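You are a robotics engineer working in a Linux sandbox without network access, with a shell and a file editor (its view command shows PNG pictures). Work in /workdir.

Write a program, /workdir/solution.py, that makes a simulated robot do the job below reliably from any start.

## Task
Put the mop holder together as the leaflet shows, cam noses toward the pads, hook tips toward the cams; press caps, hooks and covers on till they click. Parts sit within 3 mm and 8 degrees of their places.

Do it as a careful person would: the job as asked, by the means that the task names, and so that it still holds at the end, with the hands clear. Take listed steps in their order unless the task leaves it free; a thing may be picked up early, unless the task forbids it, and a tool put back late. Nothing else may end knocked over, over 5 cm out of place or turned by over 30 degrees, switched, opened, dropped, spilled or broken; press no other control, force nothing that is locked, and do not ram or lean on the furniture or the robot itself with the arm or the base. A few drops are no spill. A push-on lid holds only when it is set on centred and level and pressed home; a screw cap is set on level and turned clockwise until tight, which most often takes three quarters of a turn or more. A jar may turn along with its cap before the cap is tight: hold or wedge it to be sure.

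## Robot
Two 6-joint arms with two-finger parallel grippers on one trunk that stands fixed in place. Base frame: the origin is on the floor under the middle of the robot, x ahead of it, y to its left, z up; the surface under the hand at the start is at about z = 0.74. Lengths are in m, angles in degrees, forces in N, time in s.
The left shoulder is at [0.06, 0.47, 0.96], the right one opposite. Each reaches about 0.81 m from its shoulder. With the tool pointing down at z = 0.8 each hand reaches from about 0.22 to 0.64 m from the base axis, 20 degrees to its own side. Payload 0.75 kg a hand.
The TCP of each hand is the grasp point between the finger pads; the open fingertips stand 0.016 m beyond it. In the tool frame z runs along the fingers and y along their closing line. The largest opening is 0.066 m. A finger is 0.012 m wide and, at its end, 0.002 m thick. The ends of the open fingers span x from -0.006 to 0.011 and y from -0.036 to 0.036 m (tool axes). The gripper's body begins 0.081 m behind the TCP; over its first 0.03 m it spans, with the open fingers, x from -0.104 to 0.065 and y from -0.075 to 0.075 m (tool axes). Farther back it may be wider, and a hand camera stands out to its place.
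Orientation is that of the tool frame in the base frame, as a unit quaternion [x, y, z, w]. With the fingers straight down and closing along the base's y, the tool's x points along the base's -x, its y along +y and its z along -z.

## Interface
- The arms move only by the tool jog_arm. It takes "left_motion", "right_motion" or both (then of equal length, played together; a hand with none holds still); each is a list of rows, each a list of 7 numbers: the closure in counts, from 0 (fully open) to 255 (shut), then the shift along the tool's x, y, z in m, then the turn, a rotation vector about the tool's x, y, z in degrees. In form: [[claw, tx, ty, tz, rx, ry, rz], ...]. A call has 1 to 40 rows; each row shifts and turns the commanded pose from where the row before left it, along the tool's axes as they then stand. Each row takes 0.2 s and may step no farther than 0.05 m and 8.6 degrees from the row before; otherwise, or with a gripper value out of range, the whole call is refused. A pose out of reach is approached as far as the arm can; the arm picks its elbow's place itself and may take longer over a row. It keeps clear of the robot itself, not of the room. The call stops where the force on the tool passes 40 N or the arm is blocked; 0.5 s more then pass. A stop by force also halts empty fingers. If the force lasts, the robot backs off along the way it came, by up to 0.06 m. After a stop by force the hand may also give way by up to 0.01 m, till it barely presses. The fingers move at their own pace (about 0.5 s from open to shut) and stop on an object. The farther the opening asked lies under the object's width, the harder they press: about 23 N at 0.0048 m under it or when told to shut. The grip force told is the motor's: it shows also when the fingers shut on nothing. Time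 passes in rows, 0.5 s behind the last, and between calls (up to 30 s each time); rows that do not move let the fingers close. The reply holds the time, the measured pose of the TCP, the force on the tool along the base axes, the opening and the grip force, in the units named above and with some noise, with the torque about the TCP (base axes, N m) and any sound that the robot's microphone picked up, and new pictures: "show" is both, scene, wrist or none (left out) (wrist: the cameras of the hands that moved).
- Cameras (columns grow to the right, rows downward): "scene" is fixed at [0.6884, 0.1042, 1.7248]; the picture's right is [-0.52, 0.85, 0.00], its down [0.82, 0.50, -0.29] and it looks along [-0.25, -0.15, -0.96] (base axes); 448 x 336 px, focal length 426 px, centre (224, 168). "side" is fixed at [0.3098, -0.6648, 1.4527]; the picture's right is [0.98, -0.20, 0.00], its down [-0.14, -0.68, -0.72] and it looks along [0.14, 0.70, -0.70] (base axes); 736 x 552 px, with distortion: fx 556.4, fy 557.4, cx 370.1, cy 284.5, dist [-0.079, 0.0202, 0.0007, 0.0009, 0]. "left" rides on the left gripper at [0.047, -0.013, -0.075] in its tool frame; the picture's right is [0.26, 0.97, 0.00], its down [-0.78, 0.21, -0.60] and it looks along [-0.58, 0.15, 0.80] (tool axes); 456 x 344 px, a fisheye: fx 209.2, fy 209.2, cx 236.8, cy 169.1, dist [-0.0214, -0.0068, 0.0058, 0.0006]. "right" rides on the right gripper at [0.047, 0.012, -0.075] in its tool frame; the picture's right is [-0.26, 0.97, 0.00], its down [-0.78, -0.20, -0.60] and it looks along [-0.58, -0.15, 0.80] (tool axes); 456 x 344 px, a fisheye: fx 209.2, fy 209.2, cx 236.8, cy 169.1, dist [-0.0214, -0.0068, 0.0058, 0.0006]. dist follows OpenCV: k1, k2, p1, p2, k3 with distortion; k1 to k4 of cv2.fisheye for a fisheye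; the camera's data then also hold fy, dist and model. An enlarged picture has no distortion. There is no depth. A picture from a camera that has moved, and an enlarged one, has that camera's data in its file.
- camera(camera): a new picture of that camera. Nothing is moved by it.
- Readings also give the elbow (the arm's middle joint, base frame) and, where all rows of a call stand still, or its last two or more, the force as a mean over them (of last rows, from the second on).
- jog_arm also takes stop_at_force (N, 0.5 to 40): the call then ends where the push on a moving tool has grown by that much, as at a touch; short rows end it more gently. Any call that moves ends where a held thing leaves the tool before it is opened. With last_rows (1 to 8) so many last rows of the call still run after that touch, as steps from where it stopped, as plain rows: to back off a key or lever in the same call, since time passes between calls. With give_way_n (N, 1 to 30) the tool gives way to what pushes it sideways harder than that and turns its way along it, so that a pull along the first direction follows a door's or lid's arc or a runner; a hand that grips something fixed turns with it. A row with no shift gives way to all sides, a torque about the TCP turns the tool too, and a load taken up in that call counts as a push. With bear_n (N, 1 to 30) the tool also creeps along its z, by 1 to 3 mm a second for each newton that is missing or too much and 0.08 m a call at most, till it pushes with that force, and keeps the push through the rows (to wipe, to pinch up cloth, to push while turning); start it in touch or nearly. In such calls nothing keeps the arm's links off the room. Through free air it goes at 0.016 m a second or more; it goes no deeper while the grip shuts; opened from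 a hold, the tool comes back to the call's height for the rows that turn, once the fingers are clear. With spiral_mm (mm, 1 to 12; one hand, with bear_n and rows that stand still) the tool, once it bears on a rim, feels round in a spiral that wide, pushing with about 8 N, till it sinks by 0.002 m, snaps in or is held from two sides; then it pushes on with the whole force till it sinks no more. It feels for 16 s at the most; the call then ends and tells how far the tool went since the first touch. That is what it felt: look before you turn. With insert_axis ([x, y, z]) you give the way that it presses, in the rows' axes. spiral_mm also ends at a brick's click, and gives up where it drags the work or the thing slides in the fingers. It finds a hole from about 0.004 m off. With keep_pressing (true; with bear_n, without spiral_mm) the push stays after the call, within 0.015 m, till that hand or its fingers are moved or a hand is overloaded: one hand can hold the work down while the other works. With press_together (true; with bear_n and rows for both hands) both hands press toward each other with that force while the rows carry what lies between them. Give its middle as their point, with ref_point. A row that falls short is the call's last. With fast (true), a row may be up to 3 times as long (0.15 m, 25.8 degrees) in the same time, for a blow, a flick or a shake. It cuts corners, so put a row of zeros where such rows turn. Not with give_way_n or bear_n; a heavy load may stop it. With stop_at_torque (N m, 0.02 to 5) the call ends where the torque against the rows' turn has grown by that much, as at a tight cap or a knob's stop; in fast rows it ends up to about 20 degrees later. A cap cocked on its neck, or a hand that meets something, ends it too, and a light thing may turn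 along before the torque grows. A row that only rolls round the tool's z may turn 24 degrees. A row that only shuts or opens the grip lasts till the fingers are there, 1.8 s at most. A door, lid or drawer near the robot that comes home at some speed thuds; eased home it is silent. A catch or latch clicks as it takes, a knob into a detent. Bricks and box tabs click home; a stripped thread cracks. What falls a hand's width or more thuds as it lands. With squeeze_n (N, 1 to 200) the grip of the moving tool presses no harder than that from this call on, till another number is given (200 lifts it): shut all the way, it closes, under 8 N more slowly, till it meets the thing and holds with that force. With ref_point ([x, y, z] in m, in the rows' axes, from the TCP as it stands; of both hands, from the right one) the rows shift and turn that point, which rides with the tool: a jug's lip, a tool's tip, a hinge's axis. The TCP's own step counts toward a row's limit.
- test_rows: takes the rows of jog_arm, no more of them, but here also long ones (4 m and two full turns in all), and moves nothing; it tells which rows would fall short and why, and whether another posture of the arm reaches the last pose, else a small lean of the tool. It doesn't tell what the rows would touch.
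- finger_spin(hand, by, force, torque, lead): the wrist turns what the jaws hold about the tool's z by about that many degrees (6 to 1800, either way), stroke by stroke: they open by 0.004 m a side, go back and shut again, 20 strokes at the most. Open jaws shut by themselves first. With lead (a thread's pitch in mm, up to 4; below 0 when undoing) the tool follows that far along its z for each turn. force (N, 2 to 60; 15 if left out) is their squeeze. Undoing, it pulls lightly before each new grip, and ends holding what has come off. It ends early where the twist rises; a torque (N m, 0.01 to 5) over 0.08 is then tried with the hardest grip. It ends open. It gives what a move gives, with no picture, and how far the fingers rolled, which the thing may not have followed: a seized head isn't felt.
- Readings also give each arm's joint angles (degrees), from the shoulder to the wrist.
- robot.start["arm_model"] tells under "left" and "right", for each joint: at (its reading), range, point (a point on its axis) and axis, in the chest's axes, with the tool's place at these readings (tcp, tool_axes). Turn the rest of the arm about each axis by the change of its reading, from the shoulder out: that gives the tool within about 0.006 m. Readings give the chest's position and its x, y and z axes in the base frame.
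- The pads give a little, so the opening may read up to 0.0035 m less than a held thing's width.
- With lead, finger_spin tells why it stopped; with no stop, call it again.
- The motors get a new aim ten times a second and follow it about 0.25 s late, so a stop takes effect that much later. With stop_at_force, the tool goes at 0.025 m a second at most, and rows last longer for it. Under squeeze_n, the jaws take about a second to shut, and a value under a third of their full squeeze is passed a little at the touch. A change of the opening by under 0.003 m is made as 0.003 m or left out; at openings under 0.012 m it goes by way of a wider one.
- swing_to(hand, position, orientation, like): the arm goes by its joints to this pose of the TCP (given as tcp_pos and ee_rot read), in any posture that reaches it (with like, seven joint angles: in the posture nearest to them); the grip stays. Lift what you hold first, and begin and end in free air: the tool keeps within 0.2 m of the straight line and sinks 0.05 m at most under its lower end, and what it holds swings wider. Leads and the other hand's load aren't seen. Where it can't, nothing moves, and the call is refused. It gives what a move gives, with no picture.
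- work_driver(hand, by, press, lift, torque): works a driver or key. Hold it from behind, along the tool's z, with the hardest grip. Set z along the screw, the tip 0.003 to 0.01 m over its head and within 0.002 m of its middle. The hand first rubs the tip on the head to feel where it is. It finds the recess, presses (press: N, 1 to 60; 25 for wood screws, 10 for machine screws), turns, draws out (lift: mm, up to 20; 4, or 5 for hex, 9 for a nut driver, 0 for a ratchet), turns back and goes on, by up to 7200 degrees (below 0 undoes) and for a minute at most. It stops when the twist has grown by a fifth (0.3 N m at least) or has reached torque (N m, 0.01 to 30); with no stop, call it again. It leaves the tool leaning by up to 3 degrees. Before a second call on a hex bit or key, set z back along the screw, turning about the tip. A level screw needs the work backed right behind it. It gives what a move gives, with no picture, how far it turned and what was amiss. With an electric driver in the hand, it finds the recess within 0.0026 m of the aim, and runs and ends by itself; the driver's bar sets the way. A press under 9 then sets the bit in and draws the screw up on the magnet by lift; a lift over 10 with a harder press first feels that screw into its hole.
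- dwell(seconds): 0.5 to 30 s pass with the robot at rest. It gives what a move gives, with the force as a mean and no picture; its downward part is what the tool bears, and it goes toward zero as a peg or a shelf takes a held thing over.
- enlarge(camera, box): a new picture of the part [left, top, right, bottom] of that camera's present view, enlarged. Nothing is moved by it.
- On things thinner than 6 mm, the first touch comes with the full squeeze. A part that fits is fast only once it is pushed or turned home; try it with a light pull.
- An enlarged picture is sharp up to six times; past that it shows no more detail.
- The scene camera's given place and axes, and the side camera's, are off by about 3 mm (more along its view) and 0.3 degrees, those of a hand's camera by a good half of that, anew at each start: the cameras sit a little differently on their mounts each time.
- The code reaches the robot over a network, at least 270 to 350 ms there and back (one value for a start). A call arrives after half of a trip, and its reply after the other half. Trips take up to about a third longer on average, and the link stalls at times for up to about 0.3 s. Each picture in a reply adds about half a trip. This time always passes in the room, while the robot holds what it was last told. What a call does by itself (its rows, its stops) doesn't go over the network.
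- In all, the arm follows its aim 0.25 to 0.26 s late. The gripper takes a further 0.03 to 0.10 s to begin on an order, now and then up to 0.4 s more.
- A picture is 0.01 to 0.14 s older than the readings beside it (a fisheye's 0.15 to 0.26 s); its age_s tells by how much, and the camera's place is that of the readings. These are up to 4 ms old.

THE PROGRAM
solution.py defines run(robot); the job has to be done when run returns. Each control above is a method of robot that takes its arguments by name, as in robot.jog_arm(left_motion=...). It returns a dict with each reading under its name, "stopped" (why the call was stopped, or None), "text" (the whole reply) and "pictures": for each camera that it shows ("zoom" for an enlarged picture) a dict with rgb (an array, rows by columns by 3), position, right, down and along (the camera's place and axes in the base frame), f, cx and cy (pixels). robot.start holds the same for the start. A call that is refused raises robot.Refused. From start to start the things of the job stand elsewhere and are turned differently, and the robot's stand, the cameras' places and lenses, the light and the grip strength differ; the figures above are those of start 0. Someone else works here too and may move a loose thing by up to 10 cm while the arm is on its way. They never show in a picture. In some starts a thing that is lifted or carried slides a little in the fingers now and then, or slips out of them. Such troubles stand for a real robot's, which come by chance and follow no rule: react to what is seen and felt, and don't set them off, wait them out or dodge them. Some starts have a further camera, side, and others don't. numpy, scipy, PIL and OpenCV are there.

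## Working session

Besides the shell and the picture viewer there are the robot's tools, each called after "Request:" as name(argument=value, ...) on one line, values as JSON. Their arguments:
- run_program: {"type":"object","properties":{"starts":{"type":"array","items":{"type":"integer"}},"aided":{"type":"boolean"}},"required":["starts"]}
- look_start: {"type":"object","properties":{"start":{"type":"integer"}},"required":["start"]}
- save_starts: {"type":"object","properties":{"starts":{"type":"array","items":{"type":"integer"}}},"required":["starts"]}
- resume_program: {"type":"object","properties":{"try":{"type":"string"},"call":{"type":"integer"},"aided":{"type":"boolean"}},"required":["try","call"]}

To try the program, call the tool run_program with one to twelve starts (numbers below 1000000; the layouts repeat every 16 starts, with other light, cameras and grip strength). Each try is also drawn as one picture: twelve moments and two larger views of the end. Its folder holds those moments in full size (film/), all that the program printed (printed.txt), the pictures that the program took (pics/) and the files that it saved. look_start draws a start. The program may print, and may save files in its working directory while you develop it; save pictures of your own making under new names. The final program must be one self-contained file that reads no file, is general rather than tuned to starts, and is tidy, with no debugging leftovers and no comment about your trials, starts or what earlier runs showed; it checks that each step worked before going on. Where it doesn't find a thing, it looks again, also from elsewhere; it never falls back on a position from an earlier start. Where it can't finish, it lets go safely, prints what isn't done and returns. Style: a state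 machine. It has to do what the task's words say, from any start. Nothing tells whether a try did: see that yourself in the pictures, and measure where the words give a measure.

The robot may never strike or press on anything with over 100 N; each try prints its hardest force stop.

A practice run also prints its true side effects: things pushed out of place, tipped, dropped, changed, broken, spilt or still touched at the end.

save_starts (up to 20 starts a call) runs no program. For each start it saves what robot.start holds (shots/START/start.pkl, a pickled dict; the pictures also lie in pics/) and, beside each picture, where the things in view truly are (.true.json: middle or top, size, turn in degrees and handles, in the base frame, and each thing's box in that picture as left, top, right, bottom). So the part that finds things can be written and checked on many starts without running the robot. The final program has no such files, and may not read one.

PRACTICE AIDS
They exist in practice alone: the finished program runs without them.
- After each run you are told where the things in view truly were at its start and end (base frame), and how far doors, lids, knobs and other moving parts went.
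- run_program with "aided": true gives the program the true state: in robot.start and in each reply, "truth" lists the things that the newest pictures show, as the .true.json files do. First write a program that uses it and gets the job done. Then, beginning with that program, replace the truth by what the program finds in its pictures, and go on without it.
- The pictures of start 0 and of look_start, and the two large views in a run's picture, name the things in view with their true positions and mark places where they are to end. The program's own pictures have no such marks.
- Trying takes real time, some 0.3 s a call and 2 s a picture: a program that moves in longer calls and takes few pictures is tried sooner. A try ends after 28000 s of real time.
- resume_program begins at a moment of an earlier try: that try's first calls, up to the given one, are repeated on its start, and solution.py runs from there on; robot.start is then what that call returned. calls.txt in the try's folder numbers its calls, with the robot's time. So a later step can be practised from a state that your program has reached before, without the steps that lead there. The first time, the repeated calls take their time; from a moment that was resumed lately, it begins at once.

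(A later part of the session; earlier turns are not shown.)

View /workdir/pics/scenes.png

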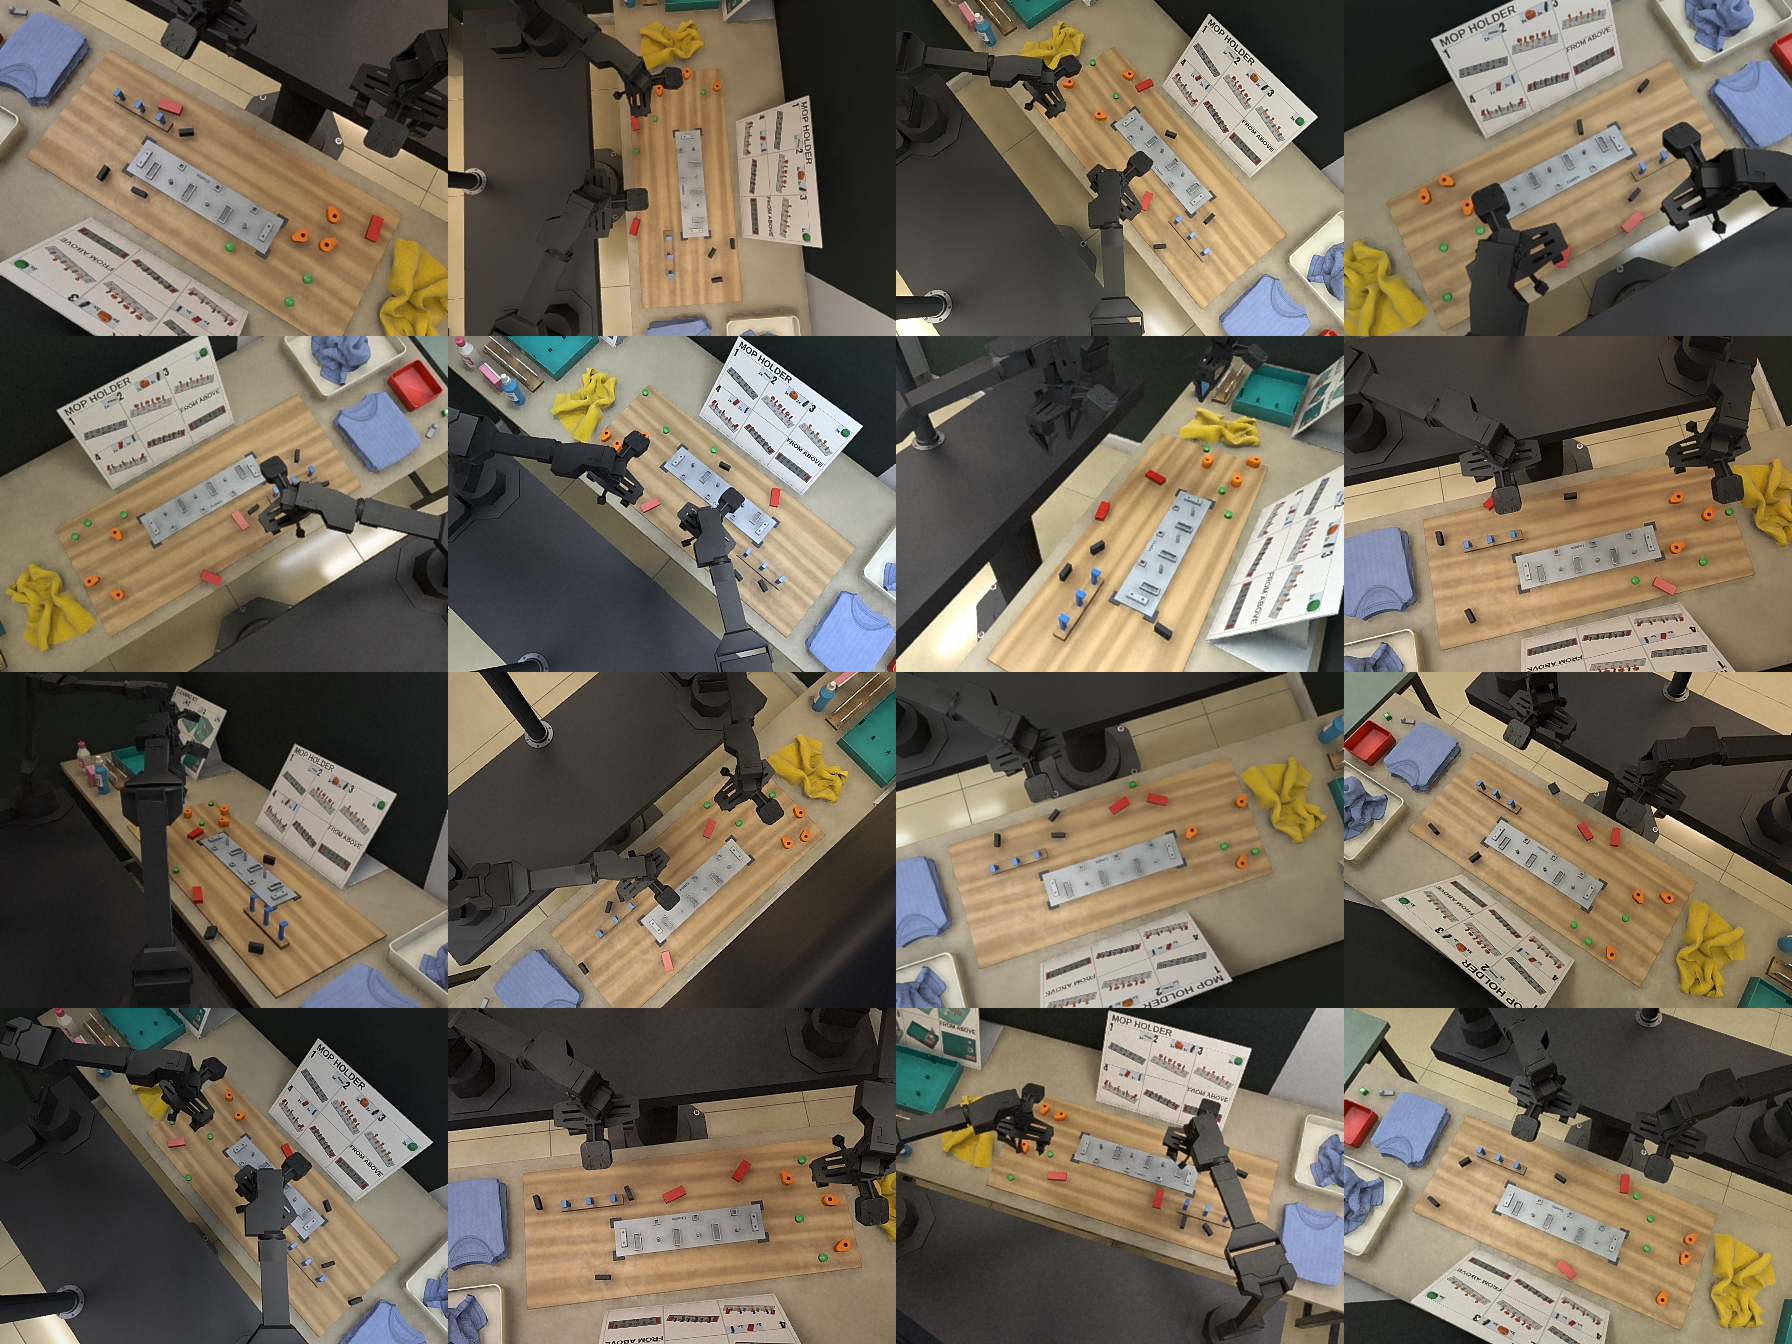

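```bash
cd /workdir; python3 -c "
import json,glob,pickle
for s in range(16):
    T={}
    for c in ['scene','side','left','right']:
        try: t=json.load(open(f'shots/{s}/pics/000_{c}.true.json'))['things']
        except Exception as e: print('no',c); continue
        for x in t: 
            if 'size' not in x: print(s,x); continue
            T[(x['name'],tuple(x['centre']))]=x
    d=pickle.load(open(f'shots/{s}/start.pkl','rb'))
    p=d['pictures']
    print('START',s,p['scene']['position'],p['scene']['f'],p['scene'].get('model'),'side',p['side']['position'],p['side']['f'],'wf',p['left']['f'],p['left']['cx'],p['left']['rgb'].shape,p['left']['model'], d['left_tcp_pos'],d['right_tcp_pos'])
    if s>6:
      o={}
      for k in sorted(T): o.setdefault(k[0],[]).append((k[1][0],k[1][1],T[k]['yaw'])+((T[k]['tilt'],T[k]['foot_top_z'][0]) if T[k]['tilt'] or T[k]['foot_top_z'][0]<0.748 else ()))
      print('  ',o)
"
cat > solution.py <<'E'
import numpy as np, pickle
def proj(p,X):
    d=np.array(X)-p['position']
    return np.array([p['cx']+p['f']*(d@p['right'])/(d@p['along']),p['cy']+p['f']*(d@p['down'])/(d@p['along'])])
def run(robot):
    P=robot.start['pictures']
    r=robot.enlarge(camera='side',box=[460,100,730,400])
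    print(r['text']); print({k:(v if k!='rgb' else v.shape) for k,v in r['pictures']['zoom'].items()})
    for cam,w in (('side',60),('scene',38)):
        for X in ([0.515,-0.19,0.76],[0.515,-0.055,0.76],[0.515,0.08,0.76],[0.42,-0.28,0.78],[0.48,0.22,0.76]):
            u=proj(P[cam],X)
            r=robot.enlarge(camera=cam,box=[int(u[0]-w),int(u[1]-w*.75),int(u[0]+w),int(u[1]+w*.75)])
            print(r['text']); print({k:(v if k!='rgb' else v.shape) for k,v in r['pictures']['zoom'].items()})
    r=robot.enlarge(camera='right',box=[230,190,390,320])
    print(r['text']); print({k:(v if k!='rgb' else v.shape) for k,v in r['pictures']['zoom'].items()})
    print(r.keys())
    print([a for a in dir(robot) if a[0]!='_'])
E
```

```text
START 0 [0.6884 0.1042 1.7248] 425.6 None side [ 0.3098 -0.6648  1.4527] 556.4 wf 209.2 236.8 (344, 456, 3) fisheye [0.302, 0.1836, 1.0714] [0.3203, -0.1473, 1.0542]
START 1 [ 0.4324 -0.1018  1.8232] 297.8 None side [0.2698 0.8253 1.2042] 661.3 wf 209.2 236.8 (344, 456, 3) fisheye [0.3754, 0.1825, 1.0083] [0.2706, -0.0998, 1.0751]
START 2 [ 0.1952 -0.3036  2.0987] 442.4 None side [ 0.331  -0.6817  1.4738] 584.5 wf 209.2 236.8 (344, 456, 3) fisheye [0.3563, 0.2171, 0.9937] [0.3332, -0.1129, 1.0051]
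START 3 [0.2662 0.2067 1.8127] 426.9 None side [ 0.3189 -0.5424  1.5239] 578.7 wf 209.2 236.8 (344, 456, 3) fisheye [0.3337, 0.2515, 1.0729] [0.2847, -0.0482, 1.0695]
START 4 [0.2805 0.0421 1.9605] 422.8 None side [-0.8447 -1.1663  2.2962] 693.9 wf 209.2 236.8 (344, 456, 3) fisheye [0.3351, 0.7051, 0.9946] [0.3744, -0.183, 1.0]
START 5 [ 0.1053 -0.2162  2.1249] 461.6 None side [0.2245 0.6569 1.52  ] 604.9 wf 209.2 236.8 (344, 456, 3) fisheye [0.2696, 0.1036, 1.0727] [0.3283, -0.1268, 0.9884]
6 {'name': 'yellow duster', 'centre': [0.485, 0.578, 0.756], 'corners': [[0.378, 0.64, 0.755], [0.366, 0.478, 0.741], [0.599, 0.55, 0.747], [0.566, 0.651, 0.759]], 'top_z': 0.792, 'own_corners': [[0.551, 0.634, 0.741], [0.608, 0.565, 0.741], [0.362, 0.496, 0.741], [0.435, 0.675, 0.741]], 'lies_open': 0.37, 'box': [283, 71, 365, 109]}
6 {'name': 'yellow duster', 'centre': [0.485, 0.578, 0.756], 'corners': [[0.378, 0.64, 0.755], [0.366, 0.478, 0.741], [0.599, 0.55, 0.747], [0.566, 0.651, 0.759]], 'top_z': 0.792, 'own_corners': [[0.551, 0.634, 0.741], [0.608, 0.565, 0.741], [0.362, 0.496, 0.741], [0.435, 0.675, 0.741]], 'lies_open': 0.37, 'box': [311, 147, 351, 179]}
6 {'name': 'yellow duster', 'centre': [0.485, 0.578, 0.756], 'corners': [[0.378, 0.64, 0.755], [0.366, 0.478, 0.741], [0.599, 0.55, 0.747], [0.566, 0.651, 0.759]], 'top_z': 0.792, 'own_corners': [[0.551, 0.634, 0.741], [0.608, 0.565, 0.741], [0.362, 0.496, 0.741], [0.435, 0.675, 0.741]], 'lies_open': 0.37, 'box': [294, 31, 404, 170]}
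6 {'name': 'yellow duster', 'centre': [0.485, 0.578, 0.756], 'corners': [[0.378, 0.64, 0.755], [0.366, 0.478, 0.741], [0.599, 0.55, 0.747], [0.566, 0.651, 0.759]], 'top_z': 0.792, 'own_corners': [[0.551, 0.634, 0.741], [0.608, 0.565, 0.741], [0.362, 0.496, 0.741], [0.435, 0.675, 0.741]], 'lies_open': 0.37, 'box': [437, 75, 466, 127]}
START 6 [ 0.6829 -0.516   1.5071] 385.5 None side [ 0.0707 -0.7959  1.7327] 693.9 wf 209.2 236.8 (344, 456, 3) fisheye [0.4596, 0.3687, 0.9903] [0.2874, -0.0256, 1.0347]
START 7 [ 0.656  -0.0369  1.8228] 402.9 None side [0.227  0.5922 1.6791] 578.0 wf 209.2 236.8 (344, 456, 3) fisheye [0.4113, 0.2816, 1.0363] [0.3389, -0.0953, 1.0277]
   {'cam cap': [(0.482, 0.451, 117.0), (0.597, 0.338, 24.0), (0.603, 0.15, -8.0)], 'grip cam': [(0.414, 0.318, -76.0), (0.476, 0.391, 140.0), (0.544, 0.281, 105.0)], 'grip pad': [(0.342, 0.036, 174.0), (0.378, -0.331, 94.0), (0.594, -0.284, 108.0)], 'holder rail': [(0.515, 0.045, -90.0)], 'mop holder work board': [(0.485, 0.045, -90.0, 0, 0.74)], 'screw cover': [(0.304, -0.173, 38.0, 17, 0.74), (0.634, 0.219, 138.0)], 'tool hook': [(0.42, -0.255, -90.0), (0.42, -0.195, -90.0), (0.42, -0.135, -90.0)]}
8 {'name': 'yellow duster', 'centre': [0.485, 0.478, 0.756], 'corners': [[0.378, 0.54, 0.755], [0.366, 0.378, 0.741], [0.599, 0.45, 0.747], [0.566, 0.551, 0.759]], 'top_z': 0.792, 'own_corners': [[0.551, 0.534, 0.741], [0.608, 0.465, 0.741], [0.362, 0.396, 0.741], [0.435, 0.575, 0.741]], 'lies_open': 0.37}
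8 {'name': 'yellow duster', 'centre': [0.485, 0.478, 0.756], 'corners': [[0.378, 0.54, 0.755], [0.366, 0.378, 0.741], [0.599, 0.45, 0.747], [0.566, 0.551, 0.759]], 'top_z': 0.792, 'own_corners': [[0.551, 0.534, 0.741], [0.608, 0.465, 0.741], [0.362, 0.396, 0.741], [0.435, 0.575, 0.741]], 'lies_open': 0.37, 'box': [455, 166, 578, 213]}
8 {'name': 'yellow duster', 'centre': [0.485, 0.478, 0.756], 'corners': [[0.378, 0.54, 0.755], [0.366, 0.378, 0.741], [0.599, 0.45, 0.747], [0.566, 0.551, 0.759]], 'top_z': 0.792, 'own_corners': [[0.551, 0.534, 0.741], [0.608, 0.465, 0.741], [0.362, 0.396, 0.741], [0.435, 0.575, 0.741]], 'lies_open': 0.37, 'box': [294, 40, 396, 169]}
8 {'name': 'yellow duster', 'centre': [0.485, 0.478, 0.756], 'corners': [[0.378, 0.54, 0.755], [0.366, 0.378, 0.741], [0.599, 0.45, 0.747], [0.566, 0.551, 0.759]], 'top_z': 0.792, 'own_corners': [[0.551, 0.534, 0.741], [0.608, 0.465, 0.741], [0.362, 0.396, 0.741], [0.435, 0.575, 0.741]], 'lies_open': 0.37, 'box': [416, 63, 466, 134]}
START 8 [-0.1289 -0.9603  1.587 ] 461.6 None side [ 0.5995 -0.752   1.4035] 628.3 wf 209.2 236.8 (344, 456, 3) fisheye [0.434, 0.2646, 1.0101] [0.2811, -0.0626, 1.0428]
   {'cam cap': [(0.333, 0.038, -97.0), (0.529, 0.225, -21.0), (0.627, 0.326, 83.0)], 'grip cam': [(0.519, 0.303, 48.0), (0.591, 0.182, -51.0), (0.64, 0.25, 30.0)], 'grip pad': [(0.29, -0.235, 137.0, 112, 0.74), (0.348, -0.347, 43.0), (0.588, -0.079, 28.0)], 'mop holder work board': [(0.485, -0.055, -90.0, 0, 0.74)], 'screw cover': [(0.331, -0.096, 155.0), (0.479, 0.179, -71.0)], 'tool hook': [(0.42, -0.355, -90.0), (0.42, -0.295, -90.0), (0.42, -0.235, -90.0)]}
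START 9 [ 0.4747 -0.068   2.1807] 461.6 None side [-0.0048  0.8438  1.8378] 693.9 wf 209.2 236.8 (344, 456, 3) fisheye [0.3607, 0.2634, 1.0598] [0.3473, -0.0525, 0.9564]
   {'cam cap': [(0.29, 0.25, -141.0), (0.4, 0.285, -113.0), (0.404, 0.427, -175.0)], 'grip cam': [(0.501, 0.447, 177.0), (0.545, 0.351, 177.0), (0.567, 0.41, 126.0)], 'grip pad': [(0.324, -0.14, 68.0), (0.325, -0.189, -147.0), (0.412, -0.362, 85.0)], 'holder rail': [(0.465, 0.045, -90.0)], 'mop holder work board': [(0.435, 0.045, -90.0, 0, 0.74)], 'screw cover': [(0.351, 0.203, 27.0), (0.563, -0.164, -117.0)], 'tool hook': [(0.37, -0.255, -90.0), (0.37, -0.195, -90.0), (0.37, -0.135, -90.0)]}
START 10 [ 0.6609 -0.0732  1.9287] 427.6 None side [-0.3961 -1.546   2.207 ] 693.9 wf 209.2 236.8 (344, 456, 3) fisheye [0.3213, 0.7215, 1.0319] [0.3205, -0.1472, 1.0441]
   {'cam cap': [(0.352, 0.072, 44.0, 36, 0.737), (0.599, 0.26, 23.0), (0.639, 0.337, 14.0)], 'glass spray bottle': [(0.386, 0.655, -78.0, 0, 0.74)], 'grip cam': [(0.493, 0.347, 135.0), (0.534, 0.181, -52.0), (0.654, 0.288, 150.0)], 'grip pad': [(0.373, -0.165, -144.0), (0.392, -0.334, -108.0), (0.43, -0.17, -17.0)], 'pink sponge': [(0.382, 0.76, -94.0, 0, 0.74)], 'screw cover': [(0.4, 0.017, -163.0), (0.416, 0.124, -30.0)], 'tool hook': [(0.47, -0.355, -90.0), (0.47, -0.295, -90.0), (0.47, -0.235, -90.0)]}
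START 11 [0.7098 0.1662 1.7592] 342.6 None side [ 0.1863 -0.7155  1.4865] 638.0 wf 209.2 236.8 (344, 456, 3) fisheye [0.33, 0.1254, 1.033] [0.3179, -0.1531, 1.0683]
   {'cam cap': [(0.521, 0.239, -19.0), (0.618, 0.125, 34.0), (0.634, 0.184, -19.0)], 'grip cam': [(0.407, 0.308, -90.0), (0.45, 0.24, 56.0), (0.626, 0.251, -131.0)], 'grip pad': [(0.283, -0.17, 153.0, 90, 0.74), (0.613, -0.398, -14.0), (0.615, -0.233, -106.0)], 'holder rail': [(0.515, -0.055, -90.0)], 'mop holder work board': [(0.485, -0.055, -90.0, 0, 0.74)], 'screw cover': [(0.324, 0.088, -67.0), (0.359, 0.0, -25.0)], 'tool hook': [(0.42, -0.355, -90.0), (0.42, -0.295, -90.0), (0.42, -0.235, -90.0)]}
START 12 [ 0.1508 -0.236   1.8313] 343.3 None side [ 0.0292 -1.1723  1.5757] 693.9 wf 209.2 236.8 (344, 456, 3) fisheye [0.3311, 0.1226, 1.047] [0.3156, -0.1584, 1.0489]
   {'cam cap': [(0.27, 0.092, 129.0), (0.35, 0.287, 144.0), (0.417, 0.16, -45.0)], 'grip cam': [(0.44, 0.22, 152.0), (0.541, 0.151, -21.0), (0.563, 0.237, 75.0)], 'grip pad': [(0.408, -0.518, -110.0), (0.421, -0.394, 68.0), (0.546, -0.265, -23.0)], 'holder rail': [(0.465, -0.105, -90.0)], 'mop holder work board': [(0.435, -0.105, -90.0, 0, 0.74)], 'screw cover': [(0.314, 0.214, 58.0), (0.578, -0.052, -15.0)], 'tool hook': [(0.37, -0.405, -90.0), (0.37, -0.345, -90.0), (0.37, -0.285, -90.0)]}
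13 {'name': 'yellow duster', 'centre': [0.485, 0.578, 0.756], 'corners': [[0.378, 0.64, 0.755], [0.366, 0.478, 0.741], [0.599, 0.55, 0.747], [0.566, 0.651, 0.759]], 'top_z': 0.792, 'own_corners': [[0.551, 0.634, 0.741], [0.608, 0.565, 0.741], [0.362, 0.496, 0.741], [0.435, 0.675, 0.741]], 'lies_open': 0.37, 'box': [393, 148, 448, 234]}
13 {'name': 'yellow duster', 'centre': [0.485, 0.578, 0.756], 'corners': [[0.378, 0.64, 0.755], [0.366, 0.478, 0.741], [0.599, 0.55, 0.747], [0.566, 0.651, 0.759]], 'top_z': 0.792, 'own_corners': [[0.551, 0.634, 0.741], [0.608, 0.565, 0.741], [0.362, 0.496, 0.741], [0.435, 0.675, 0.741]], 'lies_open': 0.37, 'box': [243, 92, 342, 172]}
13 {'name': 'yellow duster', 'centre': [0.485, 0.578, 0.756], 'corners': [[0.378, 0.64, 0.755], [0.366, 0.478, 0.741], [0.599, 0.55, 0.747], [0.566, 0.651, 0.759]], 'top_z': 0.792, 'own_corners': [[0.551, 0.634, 0.741], [0.608, 0.565, 0.741], [0.362, 0.496, 0.741], [0.435, 0.675, 0.741]], 'lies_open': 0.37, 'box': [300, 29, 407, 165]}
13 {'name': 'yellow duster', 'centre': [0.485, 0.578, 0.756], 'corners': [[0.378, 0.64, 0.755], [0.366, 0.478, 0.741], [0.599, 0.55, 0.747], [0.566, 0.651, 0.759]], 'top_z': 0.792, 'own_corners': [[0.551, 0.634, 0.741], [0.608, 0.565, 0.741], [0.362, 0.496, 0.741], [0.435, 0.675, 0.741]], 'lies_open': 0.37, 'box': [437, 52, 465, 121]}
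START 13 [ 0.6488 -0.0164  1.817 ] 415.9 None side [ 0.0307 -0.6025  1.9459] 693.9 wf 209.2 236.8 (344, 456, 3) fisheye [0.4732, 0.3422, 1.0001] [0.3345, -0.1107, 1.0433]
   {'cam cap': [(0.367, 0.368, 176.0), (0.52, 0.33, -10.0), (0.625, 0.369, 28.0)], 'grip cam': [(0.411, 0.315, -159.0), (0.486, 0.417, 60.0), (0.603, 0.42, -68.0)], 'grip pad': [(0.399, -0.333, 103.0), (0.403, -0.098, -74.0), (0.606, -0.181, -7.0)], 'mop holder work board': [(0.485, 0.045, -90.0, 0, 0.74)], 'screw cover': [(0.377, 0.202, 49.0), (0.419, 0.018, -161.0)], 'tool hook': [(0.42, -0.255, -90.0), (0.42, -0.195, -90.0), (0.42, -0.135, -90.0)]}
START 14 [-0.0857 -0.236   2.0788] 461.6 None side [0.2249 0.4527 1.6468] 576.7 wf 209.2 236.8 (344, 456, 3) fisheye [0.3217, 0.144, 0.9977] [0.4023, -0.2591, 1.0157]
   {'cam cap': [(0.304, 0.248, -169.0), (0.414, 0.161, 107.0), (0.441, 0.301, 96.0)], 'grip cam': [(0.408, 0.243, -163.0), (0.545, 0.176, 132.0), (0.554, 0.232, 177.0)], 'grip pad': [(0.324, -0.365, -41.0), (0.325, -0.293, 90.0), (0.526, -0.421, -8.0)], 'holder rail': [(0.465, -0.105, -90.0)], 'mop holder work board': [(0.435, -0.105, -90.0, 0, 0.74)], 'screw cover': [(0.35, 0.113, 14.0), (0.374, -0.202, -85.0)], 'tool hook': [(0.37, -0.405, -90.0), (0.37, -0.345, -90.0), (0.37, -0.285, -90.0)]}
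START 15 [0.6802 0.0898 1.7987] 356.1 None side [ 0.1577 -0.7418  1.3917] 674.9 wf 209.2 236.8 (344, 456, 3) fisheye [0.3167, 0.155, 1.0441] [0.3379, -0.1011, 1.0409]
   {'cam cap': [(0.354, 0.176, -70.0), (0.403, 0.237, -157.0), (0.489, 0.255, 162.0)], 'grip cam': [(0.415, 0.361, 149.0), (0.474, 0.361, -9.0), (0.6, 0.337, -176.0)], 'grip pad': [(0.396, -0.056, -12.0), (0.462, -0.346, -122.0), (0.609, -0.373, -19.0)], 'holder rail': [(0.515, -0.005, -90.0)], 'mop holder work board': [(0.485, -0.005, -90.0, 0, 0.74)], 'screw cover': [(0.333, 0.129, -74.0), (0.634, 0.065, 161.0)], 'tool hook': [(0.42, -0.305, -90.0), (0.42, -0.245, -90.0), (0.42, -0.185, -90.0)]}
```

Request:
run_program(starts=[0], aided=true)

```text
start 0: the program ran to its end; ended at 6 s after 12 calls; force stops 0; side effects: none; picture: runs/002_start0/film.png
truly, at the start (base frame, m): grip cam middle [0.485, 0.183, 0.761], turned -45.0 degrees; grip pad middle [0.59, -0.184, 0.763], turned -173.0 degrees; grip cam middle [0.401, 0.224, 0.761], turned -130.0 degrees; grip pad middle [0.596, -0.283, 0.763], turned 92.0 degrees; grip cam middle [0.467, 0.245, 0.761], turned 149.0 degrees; grip pad middle [0.407, -0.172, 0.763], turned 36.0 degrees; cam cap middle [0.557, 0.243, 0.756], turned -50.0 degrees; cam cap middle [0.62, 0.232, 0.756], turned -45.0 degrees; cam cap middle [0.587, 0.059, 0.756], turned -146.0 degrees; tool hook middle [0.42, -0.235, 0.782], turned -90.0 degrees; tool hook middle [0.42, -0.295, 0.782], turned -90.0 degrees; tool hook middle [0.42, -0.355, 0.782], turned -90.0 degrees; screw cover middle [0.379, 0.32, 0.756], turned 97.0 degrees; screw cover middle [0.369, -0.245, 0.756], turned 12.0 degrees; mop holder work board middle [0.485, -0.055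, 0.751], turned -90.0 degrees; holder rail middle [0.515, -0.055, 0.769], turned -90.0 degrees
truly, at the end (base frame, m): grip cam middle [0.485, 0.183, 0.761], turned -45.0 degrees; grip pad middle [0.59, -0.184, 0.763], turned -173.0 degrees; grip cam middle [0.401, 0.224, 0.761], turned -130.0 degrees; grip pad middle [0.596, -0.283, 0.763], turned 92.0 degrees; grip cam middle [0.467, 0.245, 0.761], turned 149.0 degrees; grip pad middle [0.407, -0.172, 0.763], turned 36.0 degrees; cam cap middle [0.557, 0.243, 0.756], turned -50.0 degrees; cam cap middle [0.62, 0.232, 0.756], turned -45.0 degrees; cam cap middle [0.587, 0.059, 0.756], turned -146.0 degrees; tool hook middle [0.42, -0.235, 0.782], turned -90.0 degrees; tool hook middle [0.42, -0.295, 0.782], turned -90.0 degrees; tool hook middle [0.42, -0.355, 0.782], turned -90.0 degrees; screw cover middle [0.379, 0.32, 0.756], turned 97.0 degrees; screw cover middle [0.369, -0.245, 0.756], turned 12.0 degrees; mop holder work board middle [0.485, -0.055, 0.751], turned -90.0 degrees; holder rail middle [0.515, -0.055, 0.769], turned -90.0 degrees
ion': array([ 0.3098, -0.6648,  1.4527]), 'right': array([ 0.9807, -0.1953,  0.    ]), 'down': array([-0.1359, -0.6821, -0.7185]), 'along': array([ 0.1404,  0.7047, -0.6955]), 'f': 3341.4, 'cx': 223.2, 'cy': -639.9, 'age_s': 0.045, 'rgb': (550, 736, 3)}
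6.09 times; it has an f, cx and cy of its own
{'position': array([ 0.3098, -0.6648,  1.4527]), 'right': array([ 0.9807, -0.1953,  0.    ]), 'down': array([-0.1359, -0.6821, -0.7185]), 'along': array([ 0.1404,  0.7047, -0.6955]), 'f': 3389.9, 'cx': 387.1, 'cy': 668.8, 'age_s': 0.037, 'rgb': (550, 736, 3)}
5.89 times; it has an f, cx and cy of its own
{'position': array([0.6884, 0.1042, 1.7248]), 'right': array([-0.5197,  0.8543,  0.    ]), 'down': array([ 0.8181,  0.4977, -0.2883]), 'along': array([-0.2463, -0.1498, -0.9575]), 'f': 2508.7, 'cx': 624.8, 'cy': 194.5, 'age_s': 0.019, 'rgb': (336, 448, 3)}
5.89 times; it has an f, cx and cy of its own
{'position': array([0.6884, 0.1042, 1.7248]), 'right': array([-0.5197,  0.8543,  0.    ]), 'down': array([ 0.8181,  0.4977, -0.2883]), 'along': array([-0.2463, -0.1498, -0.9575]), 'f': 2508.7, 'cx': 341.9, 'cy': 23.6, 'age_s': 0.02, 'rgb': (336, 448, 3)}
5.89 times; it has an f, cx and cy of its own
{'position': array([0.6884, 0.1042, 1.7248]), 'right': array([-0.5197,  0.8543,  0.    ]), 'down': array([ 0.8181,  0.4977, -0.2883]), 'along': array([-0.2463, -0.1498, -0.9575]), 'f': 2508.7, 'cx': 47.2, 'cy': -153.3, 'age_s': 0.012, 'rgb': (336, 448, 3)}
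5.89 times; it has an f, cx and cy of its own
{'position': array([0.6884, 0.1042, 1.7248]), 'right': array([-0.5197,  0.8543,  0.    ]), 'down': array([ 0.8181,  0.4977, -0.2883]), 'along': array([-0.2463, -0.1498, -0.9575]), 'f': 2508.7, 'cx': 689.7, 'cy': 506.9, 'age_s': 0.014, 'rgb': (336, 448, 3)}
5.89 times; it has an f, cx and cy of its own
{'position': array([0.6884, 0.1042, 1.7248]), 'right': array([-0.5197,  0.8543,  0.    ]), 'down': array([ 0.8181,  0.4977, -0.2883]), 'along': array([-0.2463, -0.1498, -0.9575]), 'f': 2508.7, 'cx': -318.3, 'cy': -259.4, 'age_s': 0.026, 'rgb': (336, 448, 3)}
1.69 times; it has an f, cx and cy of its own
{'position': array([ 0.274 , -0.1323,  1.1297]), 'right': array([ 0.2512,  0.9679, -0.0145]), 'down': array([ 0.7822, -0.1941,  0.592 ]), 'along': array([ 0.5702, -0.1601, -0.8058]), 'f': 353.7, 'cx': 14.1, 'cy': -7.5, 'age_s': 0.235, 'rgb': (456, 456, 3)}
dict_keys(['stopped', 'text', '1.69 times; it has an f, cx and cy of its own', 'truth', 'pictures'])
['Refused', 'start']
```

```bash
cd /workdir; ls runs/002_start0 runs/002_start0/pics; cat runs/002_start0/calls.txt
```

```text
runs/002_start0:
calls.txt
film
film.png
pics
printed.txt
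solution.py

runs/002_start0/pics:
000_left.json
000_left.png
000_right.json
000_right.png
000_scene.json
000_scene.png
000_side.json
000_side.png
001_zoom.json
001_zoom.png
002_zoom.json
002_zoom.png
003_zoom.json
003_zoom.png
004_zoom.json
004_zoom.png
005_zoom.json
005_zoom.png
006_zoom.json
006_zoom.png
007_zoom.json
007_zoom.png
008_zoom.json
008_zoom.png
009_zoom.json
009_zoom.png
010_zoom.json
010_zoom.png
011_zoom.json
011_zoom.png
012_zoom.json
012_zoom.png
1 0.2 s enlarge
2 0.7 s enlarge
3 1.1 s enlarge
4 1.6 s enlarge
5 2.1 s enlarge
6 2.5 s enlarge
7 3.0 s enlarge
8 3.5 s enlarge
9 3.9 s enlarge
10 4.4 s enlarge
11 4.9 s enlarge
12 5.3 s enlarge
```

View /workdir/runs/002_start0/pics/001_zoom.png

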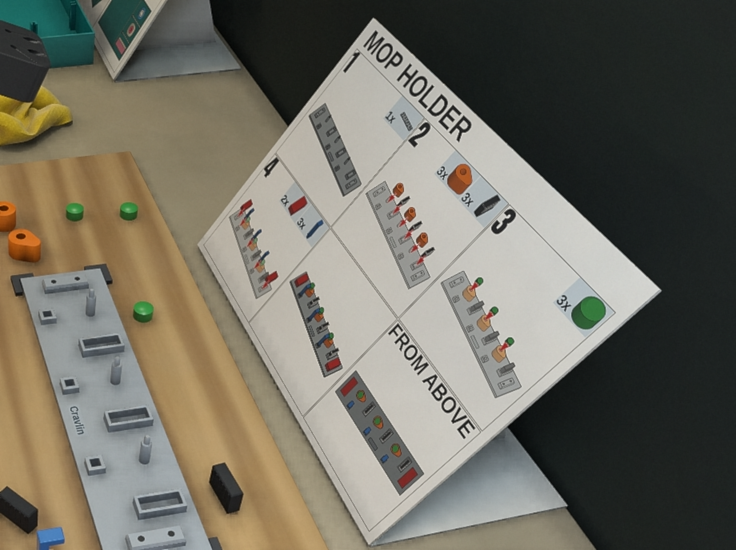

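View /workdir/runs/002_start0/pics/002_zoom.png

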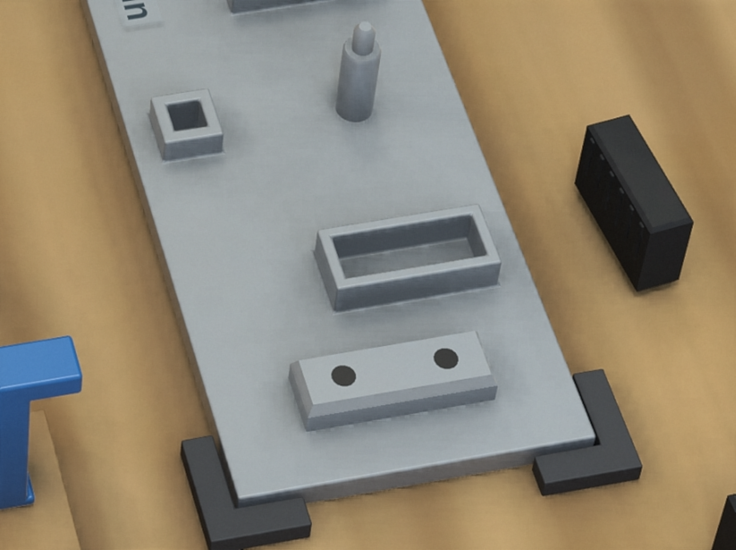

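View /workdir/runs/002_start0/pics/004_zoom.png

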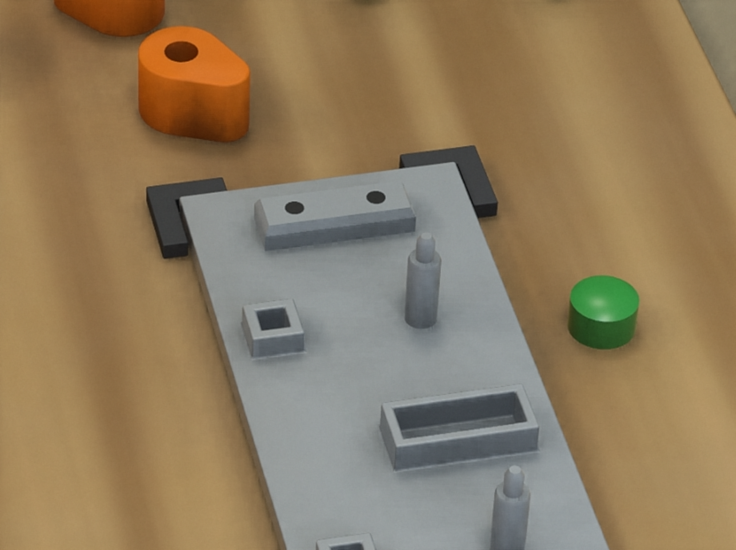

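View /workdir/runs/002_start0/pics/005_zoom.png

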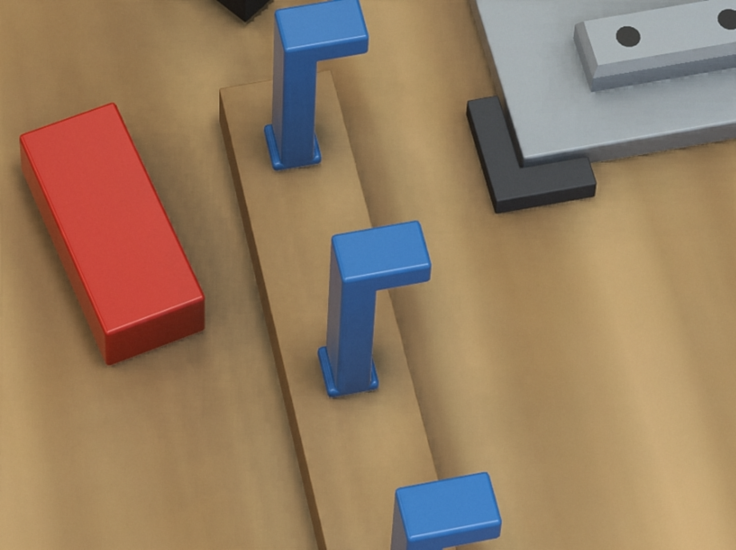

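View /workdir/runs/002_start0/pics/006_zoom.png

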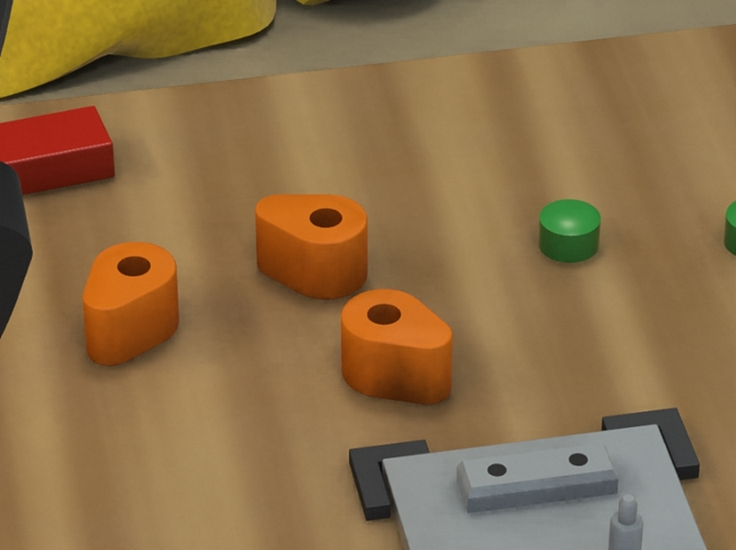

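```bash
cd /workdir; python3 -c "
from PIL import Image
W=Image.new('RGB',(490*4,368*4))
for s in range(16):
    W.paste(Image.open(f'/workdir/shots/{s}/pics/000_side.png').resize((490,368),Image.LANCZOS),(490*(s%4),368*(s//4)))
W.save('/workdir/pics/sides.png')
"
cat > solution.py <<'E'
import numpy as np, pickle
def run(robot):
    for c,box in [('side',[530,130,650,220]),('side',[570,160,690,250]),('side',[590,230,710,320]),('side',[470,170,590,260]),('side',[480,230,600,320]),('side',[520,290,640,380])]:
        robot.enlarge(camera=c,box=box)
E
```

```text
(no output)
```

Request:
run_program(starts=[0], aided=true)

```text
start 0: the program ran to its end; ended at 3 s after 6 calls; force stops 0; side effects: none; picture: runs/003_start0/film.png
truly, at the start (base frame, m): grip cam middle [0.485, 0.183, 0.761], turned -45.0 degrees; grip pad middle [0.59, -0.184, 0.763], turned -173.0 degrees; grip cam middle [0.401, 0.224, 0.761], turned -130.0 degrees; grip pad middle [0.596, -0.283, 0.763], turned 92.0 degrees; grip cam middle [0.467, 0.245, 0.761], turned 149.0 degrees; grip pad middle [0.407, -0.172, 0.763], turned 36.0 degrees; cam cap middle [0.557, 0.243, 0.756], turned -50.0 degrees; cam cap middle [0.62, 0.232, 0.756], turned -45.0 degrees; cam cap middle [0.587, 0.059, 0.756], turned -146.0 degrees; tool hook middle [0.42, -0.235, 0.782], turned -90.0 degrees; tool hook middle [0.42, -0.295, 0.782], turned -90.0 degrees; tool hook middle [0.42, -0.355, 0.782], turned -90.0 degrees; screw cover middle [0.379, 0.32, 0.756], turned 97.0 degrees; screw cover middle [0.369, -0.245, 0.756], turned 12.0 degrees; mop holder work board middle [0.485, -0.055, 0.751], turned -90.0 degrees; holder rail middle [0.515, -0.055, 0.769], turned -90.0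 degrees
truly, at the end (base frame, m): grip cam middle [0.485, 0.183, 0.761], turned -45.0 degrees; grip pad middle [0.59, -0.184, 0.763], turned -173.0 degrees; grip cam middle [0.401, 0.224, 0.761], turned -130.0 degrees; grip pad middle [0.596, -0.283, 0.763], turned 92.0 degrees; grip cam middle [0.467, 0.245, 0.761], turned 149.0 degrees; grip pad middle [0.407, -0.172, 0.763], turned 36.0 degrees; cam cap middle [0.557, 0.243, 0.756], turned -50.0 degrees; cam cap middle [0.62, 0.232, 0.756], turned -45.0 degrees; cam cap middle [0.587, 0.059, 0.756], turned -146.0 degrees; tool hook middle [0.42, -0.235, 0.782], turned -90.0 degrees; tool hook middle [0.42, -0.295, 0.782], turned -90.0 degrees; tool hook middle [0.42, -0.355, 0.782], turned -90.0 degrees; screw cover middle [0.379, 0.32, 0.756], turned 97.0 degrees; screw cover middle [0.369, -0.245, 0.756], turned 12.0 degrees; mop holder work board middle [0.485, -0.055, 0.751], turned -90.0 degrees; holder rail middle [0.515, -0.055, 0.769], turned -90.0 degrees
```

View /workdir/pics/sides.png

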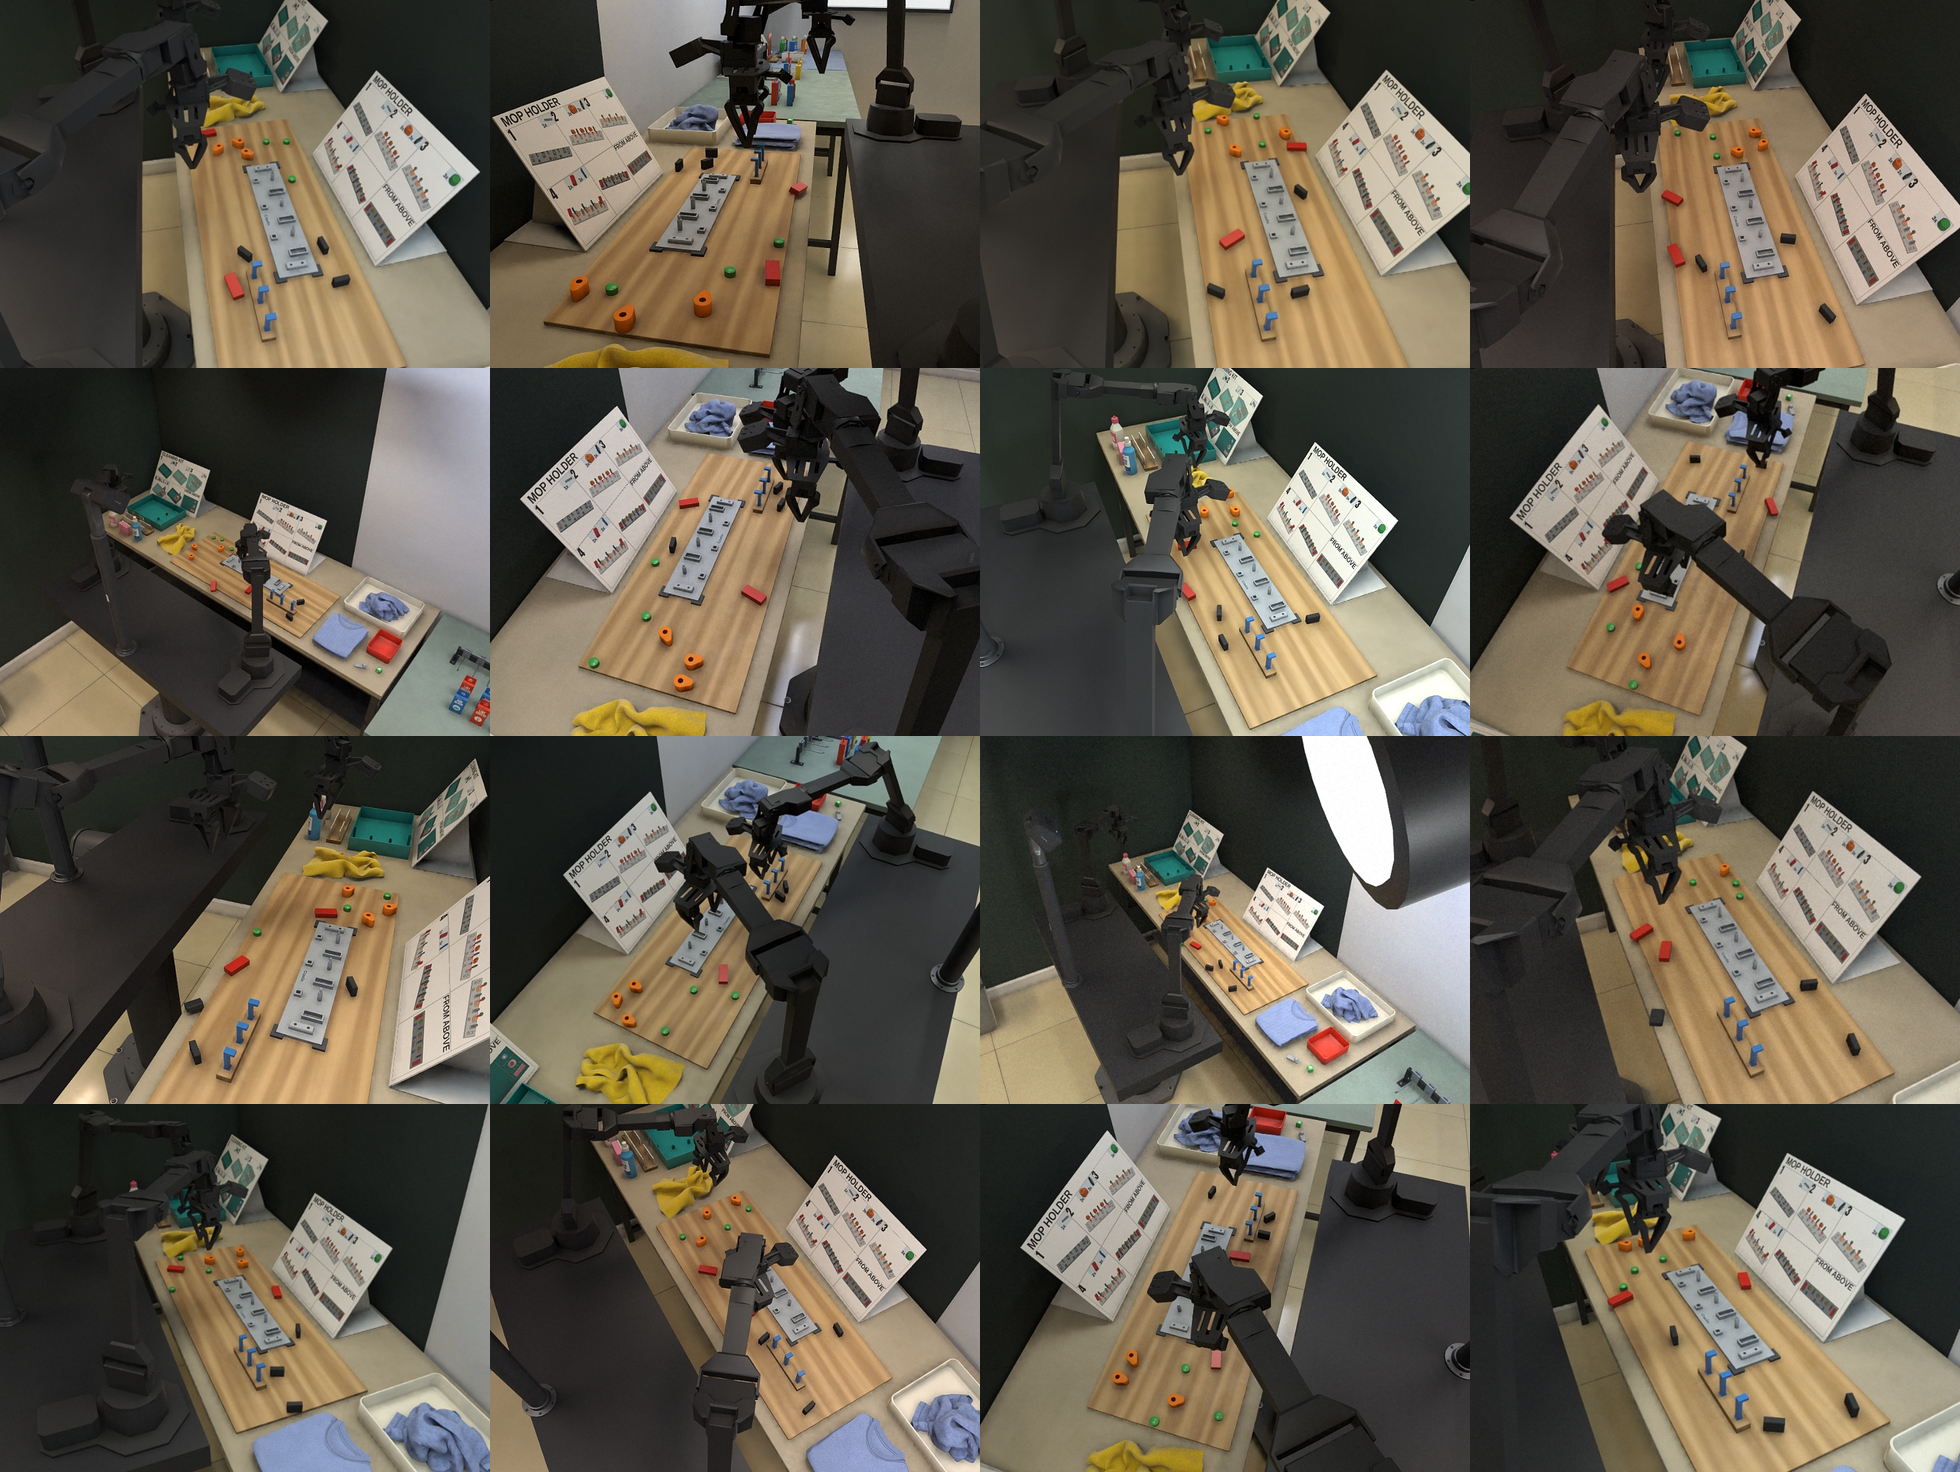

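```bash
cd /workdir; mkdir -p dev; cat > dev/util.py <<'E'
import json, numpy as np, cv2
def load(path):
    j=json.load(open(path+'.json'))
    p={k:(np.array(v) if isinstance(v,list) else v) for k,v in j.items()}
    p['rgb']=cv2.imread(path+'.png')[:,:,::-1].copy()
    return p
def save(path,rgb): cv2.imwrite(path,np.ascontiguousarray(rgb[:,:,::-1]) if rgb.ndim==3 else rgb)
def ray(p,u,v):
    d=p['along']+p['right']*(u-p['cx'])/p['f']+p['down']*(v-p['cy'])/p['f']
    return d/np.linalg.norm(d)
def onz(p,u,v,z):
    d=ray(p,u,v); return p['position']+d*(z-p['position'][2])/d[2]
def proj(p,X):
    d=np.asarray(X)-p['position']
    z=d@p['along']
    return np.stack([p['cx']+p['f']*(d@p['right'])/z,p['cy']+p['f']*(d@p['down'])/z],-1)
E
cd dev; python3 -c "
from util import *
p=load('../runs/002_start0/pics/001_zoom')
BL=onz(p,198,246,0.742);BR=onz(p,368,545,0.742)
print(BL,BR)
# top corners: same y as the bottom ones
def ony(u,v,y):
    d=ray(p,u,v); return p['position']+d*(y-p['position'][1])/d[1]
TL=ony(374,18,BL[1]);TR=ony(661,291,BR[1]);print(TL,TR)
W,H=1600,1000
a,b=np.meshgrid(np.linspace(0,1,W),np.linspace(0,1,H))
X=(TL*(1-a[...,None])+TR*a[...,None])*(1-b[...,None])+(BL*(1-a[...,None])+BR*a[...,None])*b[...,None]
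out=np.zeros((H,W,3),np.uint8)
for f in ['../runs/002_start0/pics/001_zoom']+['../runs/003_start0/pics/00%d_zoom'%i for i in range(1,7)]:
    q=load(f);u=proj(q,X).astype(np.float32)
    m=(u[...,0]>1)&(u[...,0]<734)&(u[...,1]>1)&(u[...,1]<548)
    r=cv2.remap(q['rgb'],u[...,0],u[...,1],cv2.INTER_CUBIC);out[m]=r[m]
save('../pics/leaflet.png',out)
"
```

```text
[0.68205974 0.16705837 0.742     ] [ 0.69362108 -0.2496011   0.742     ]
[0.82907929 0.16705837 1.00510387] [ 0.84140553 -0.2496011   1.00444894]
```

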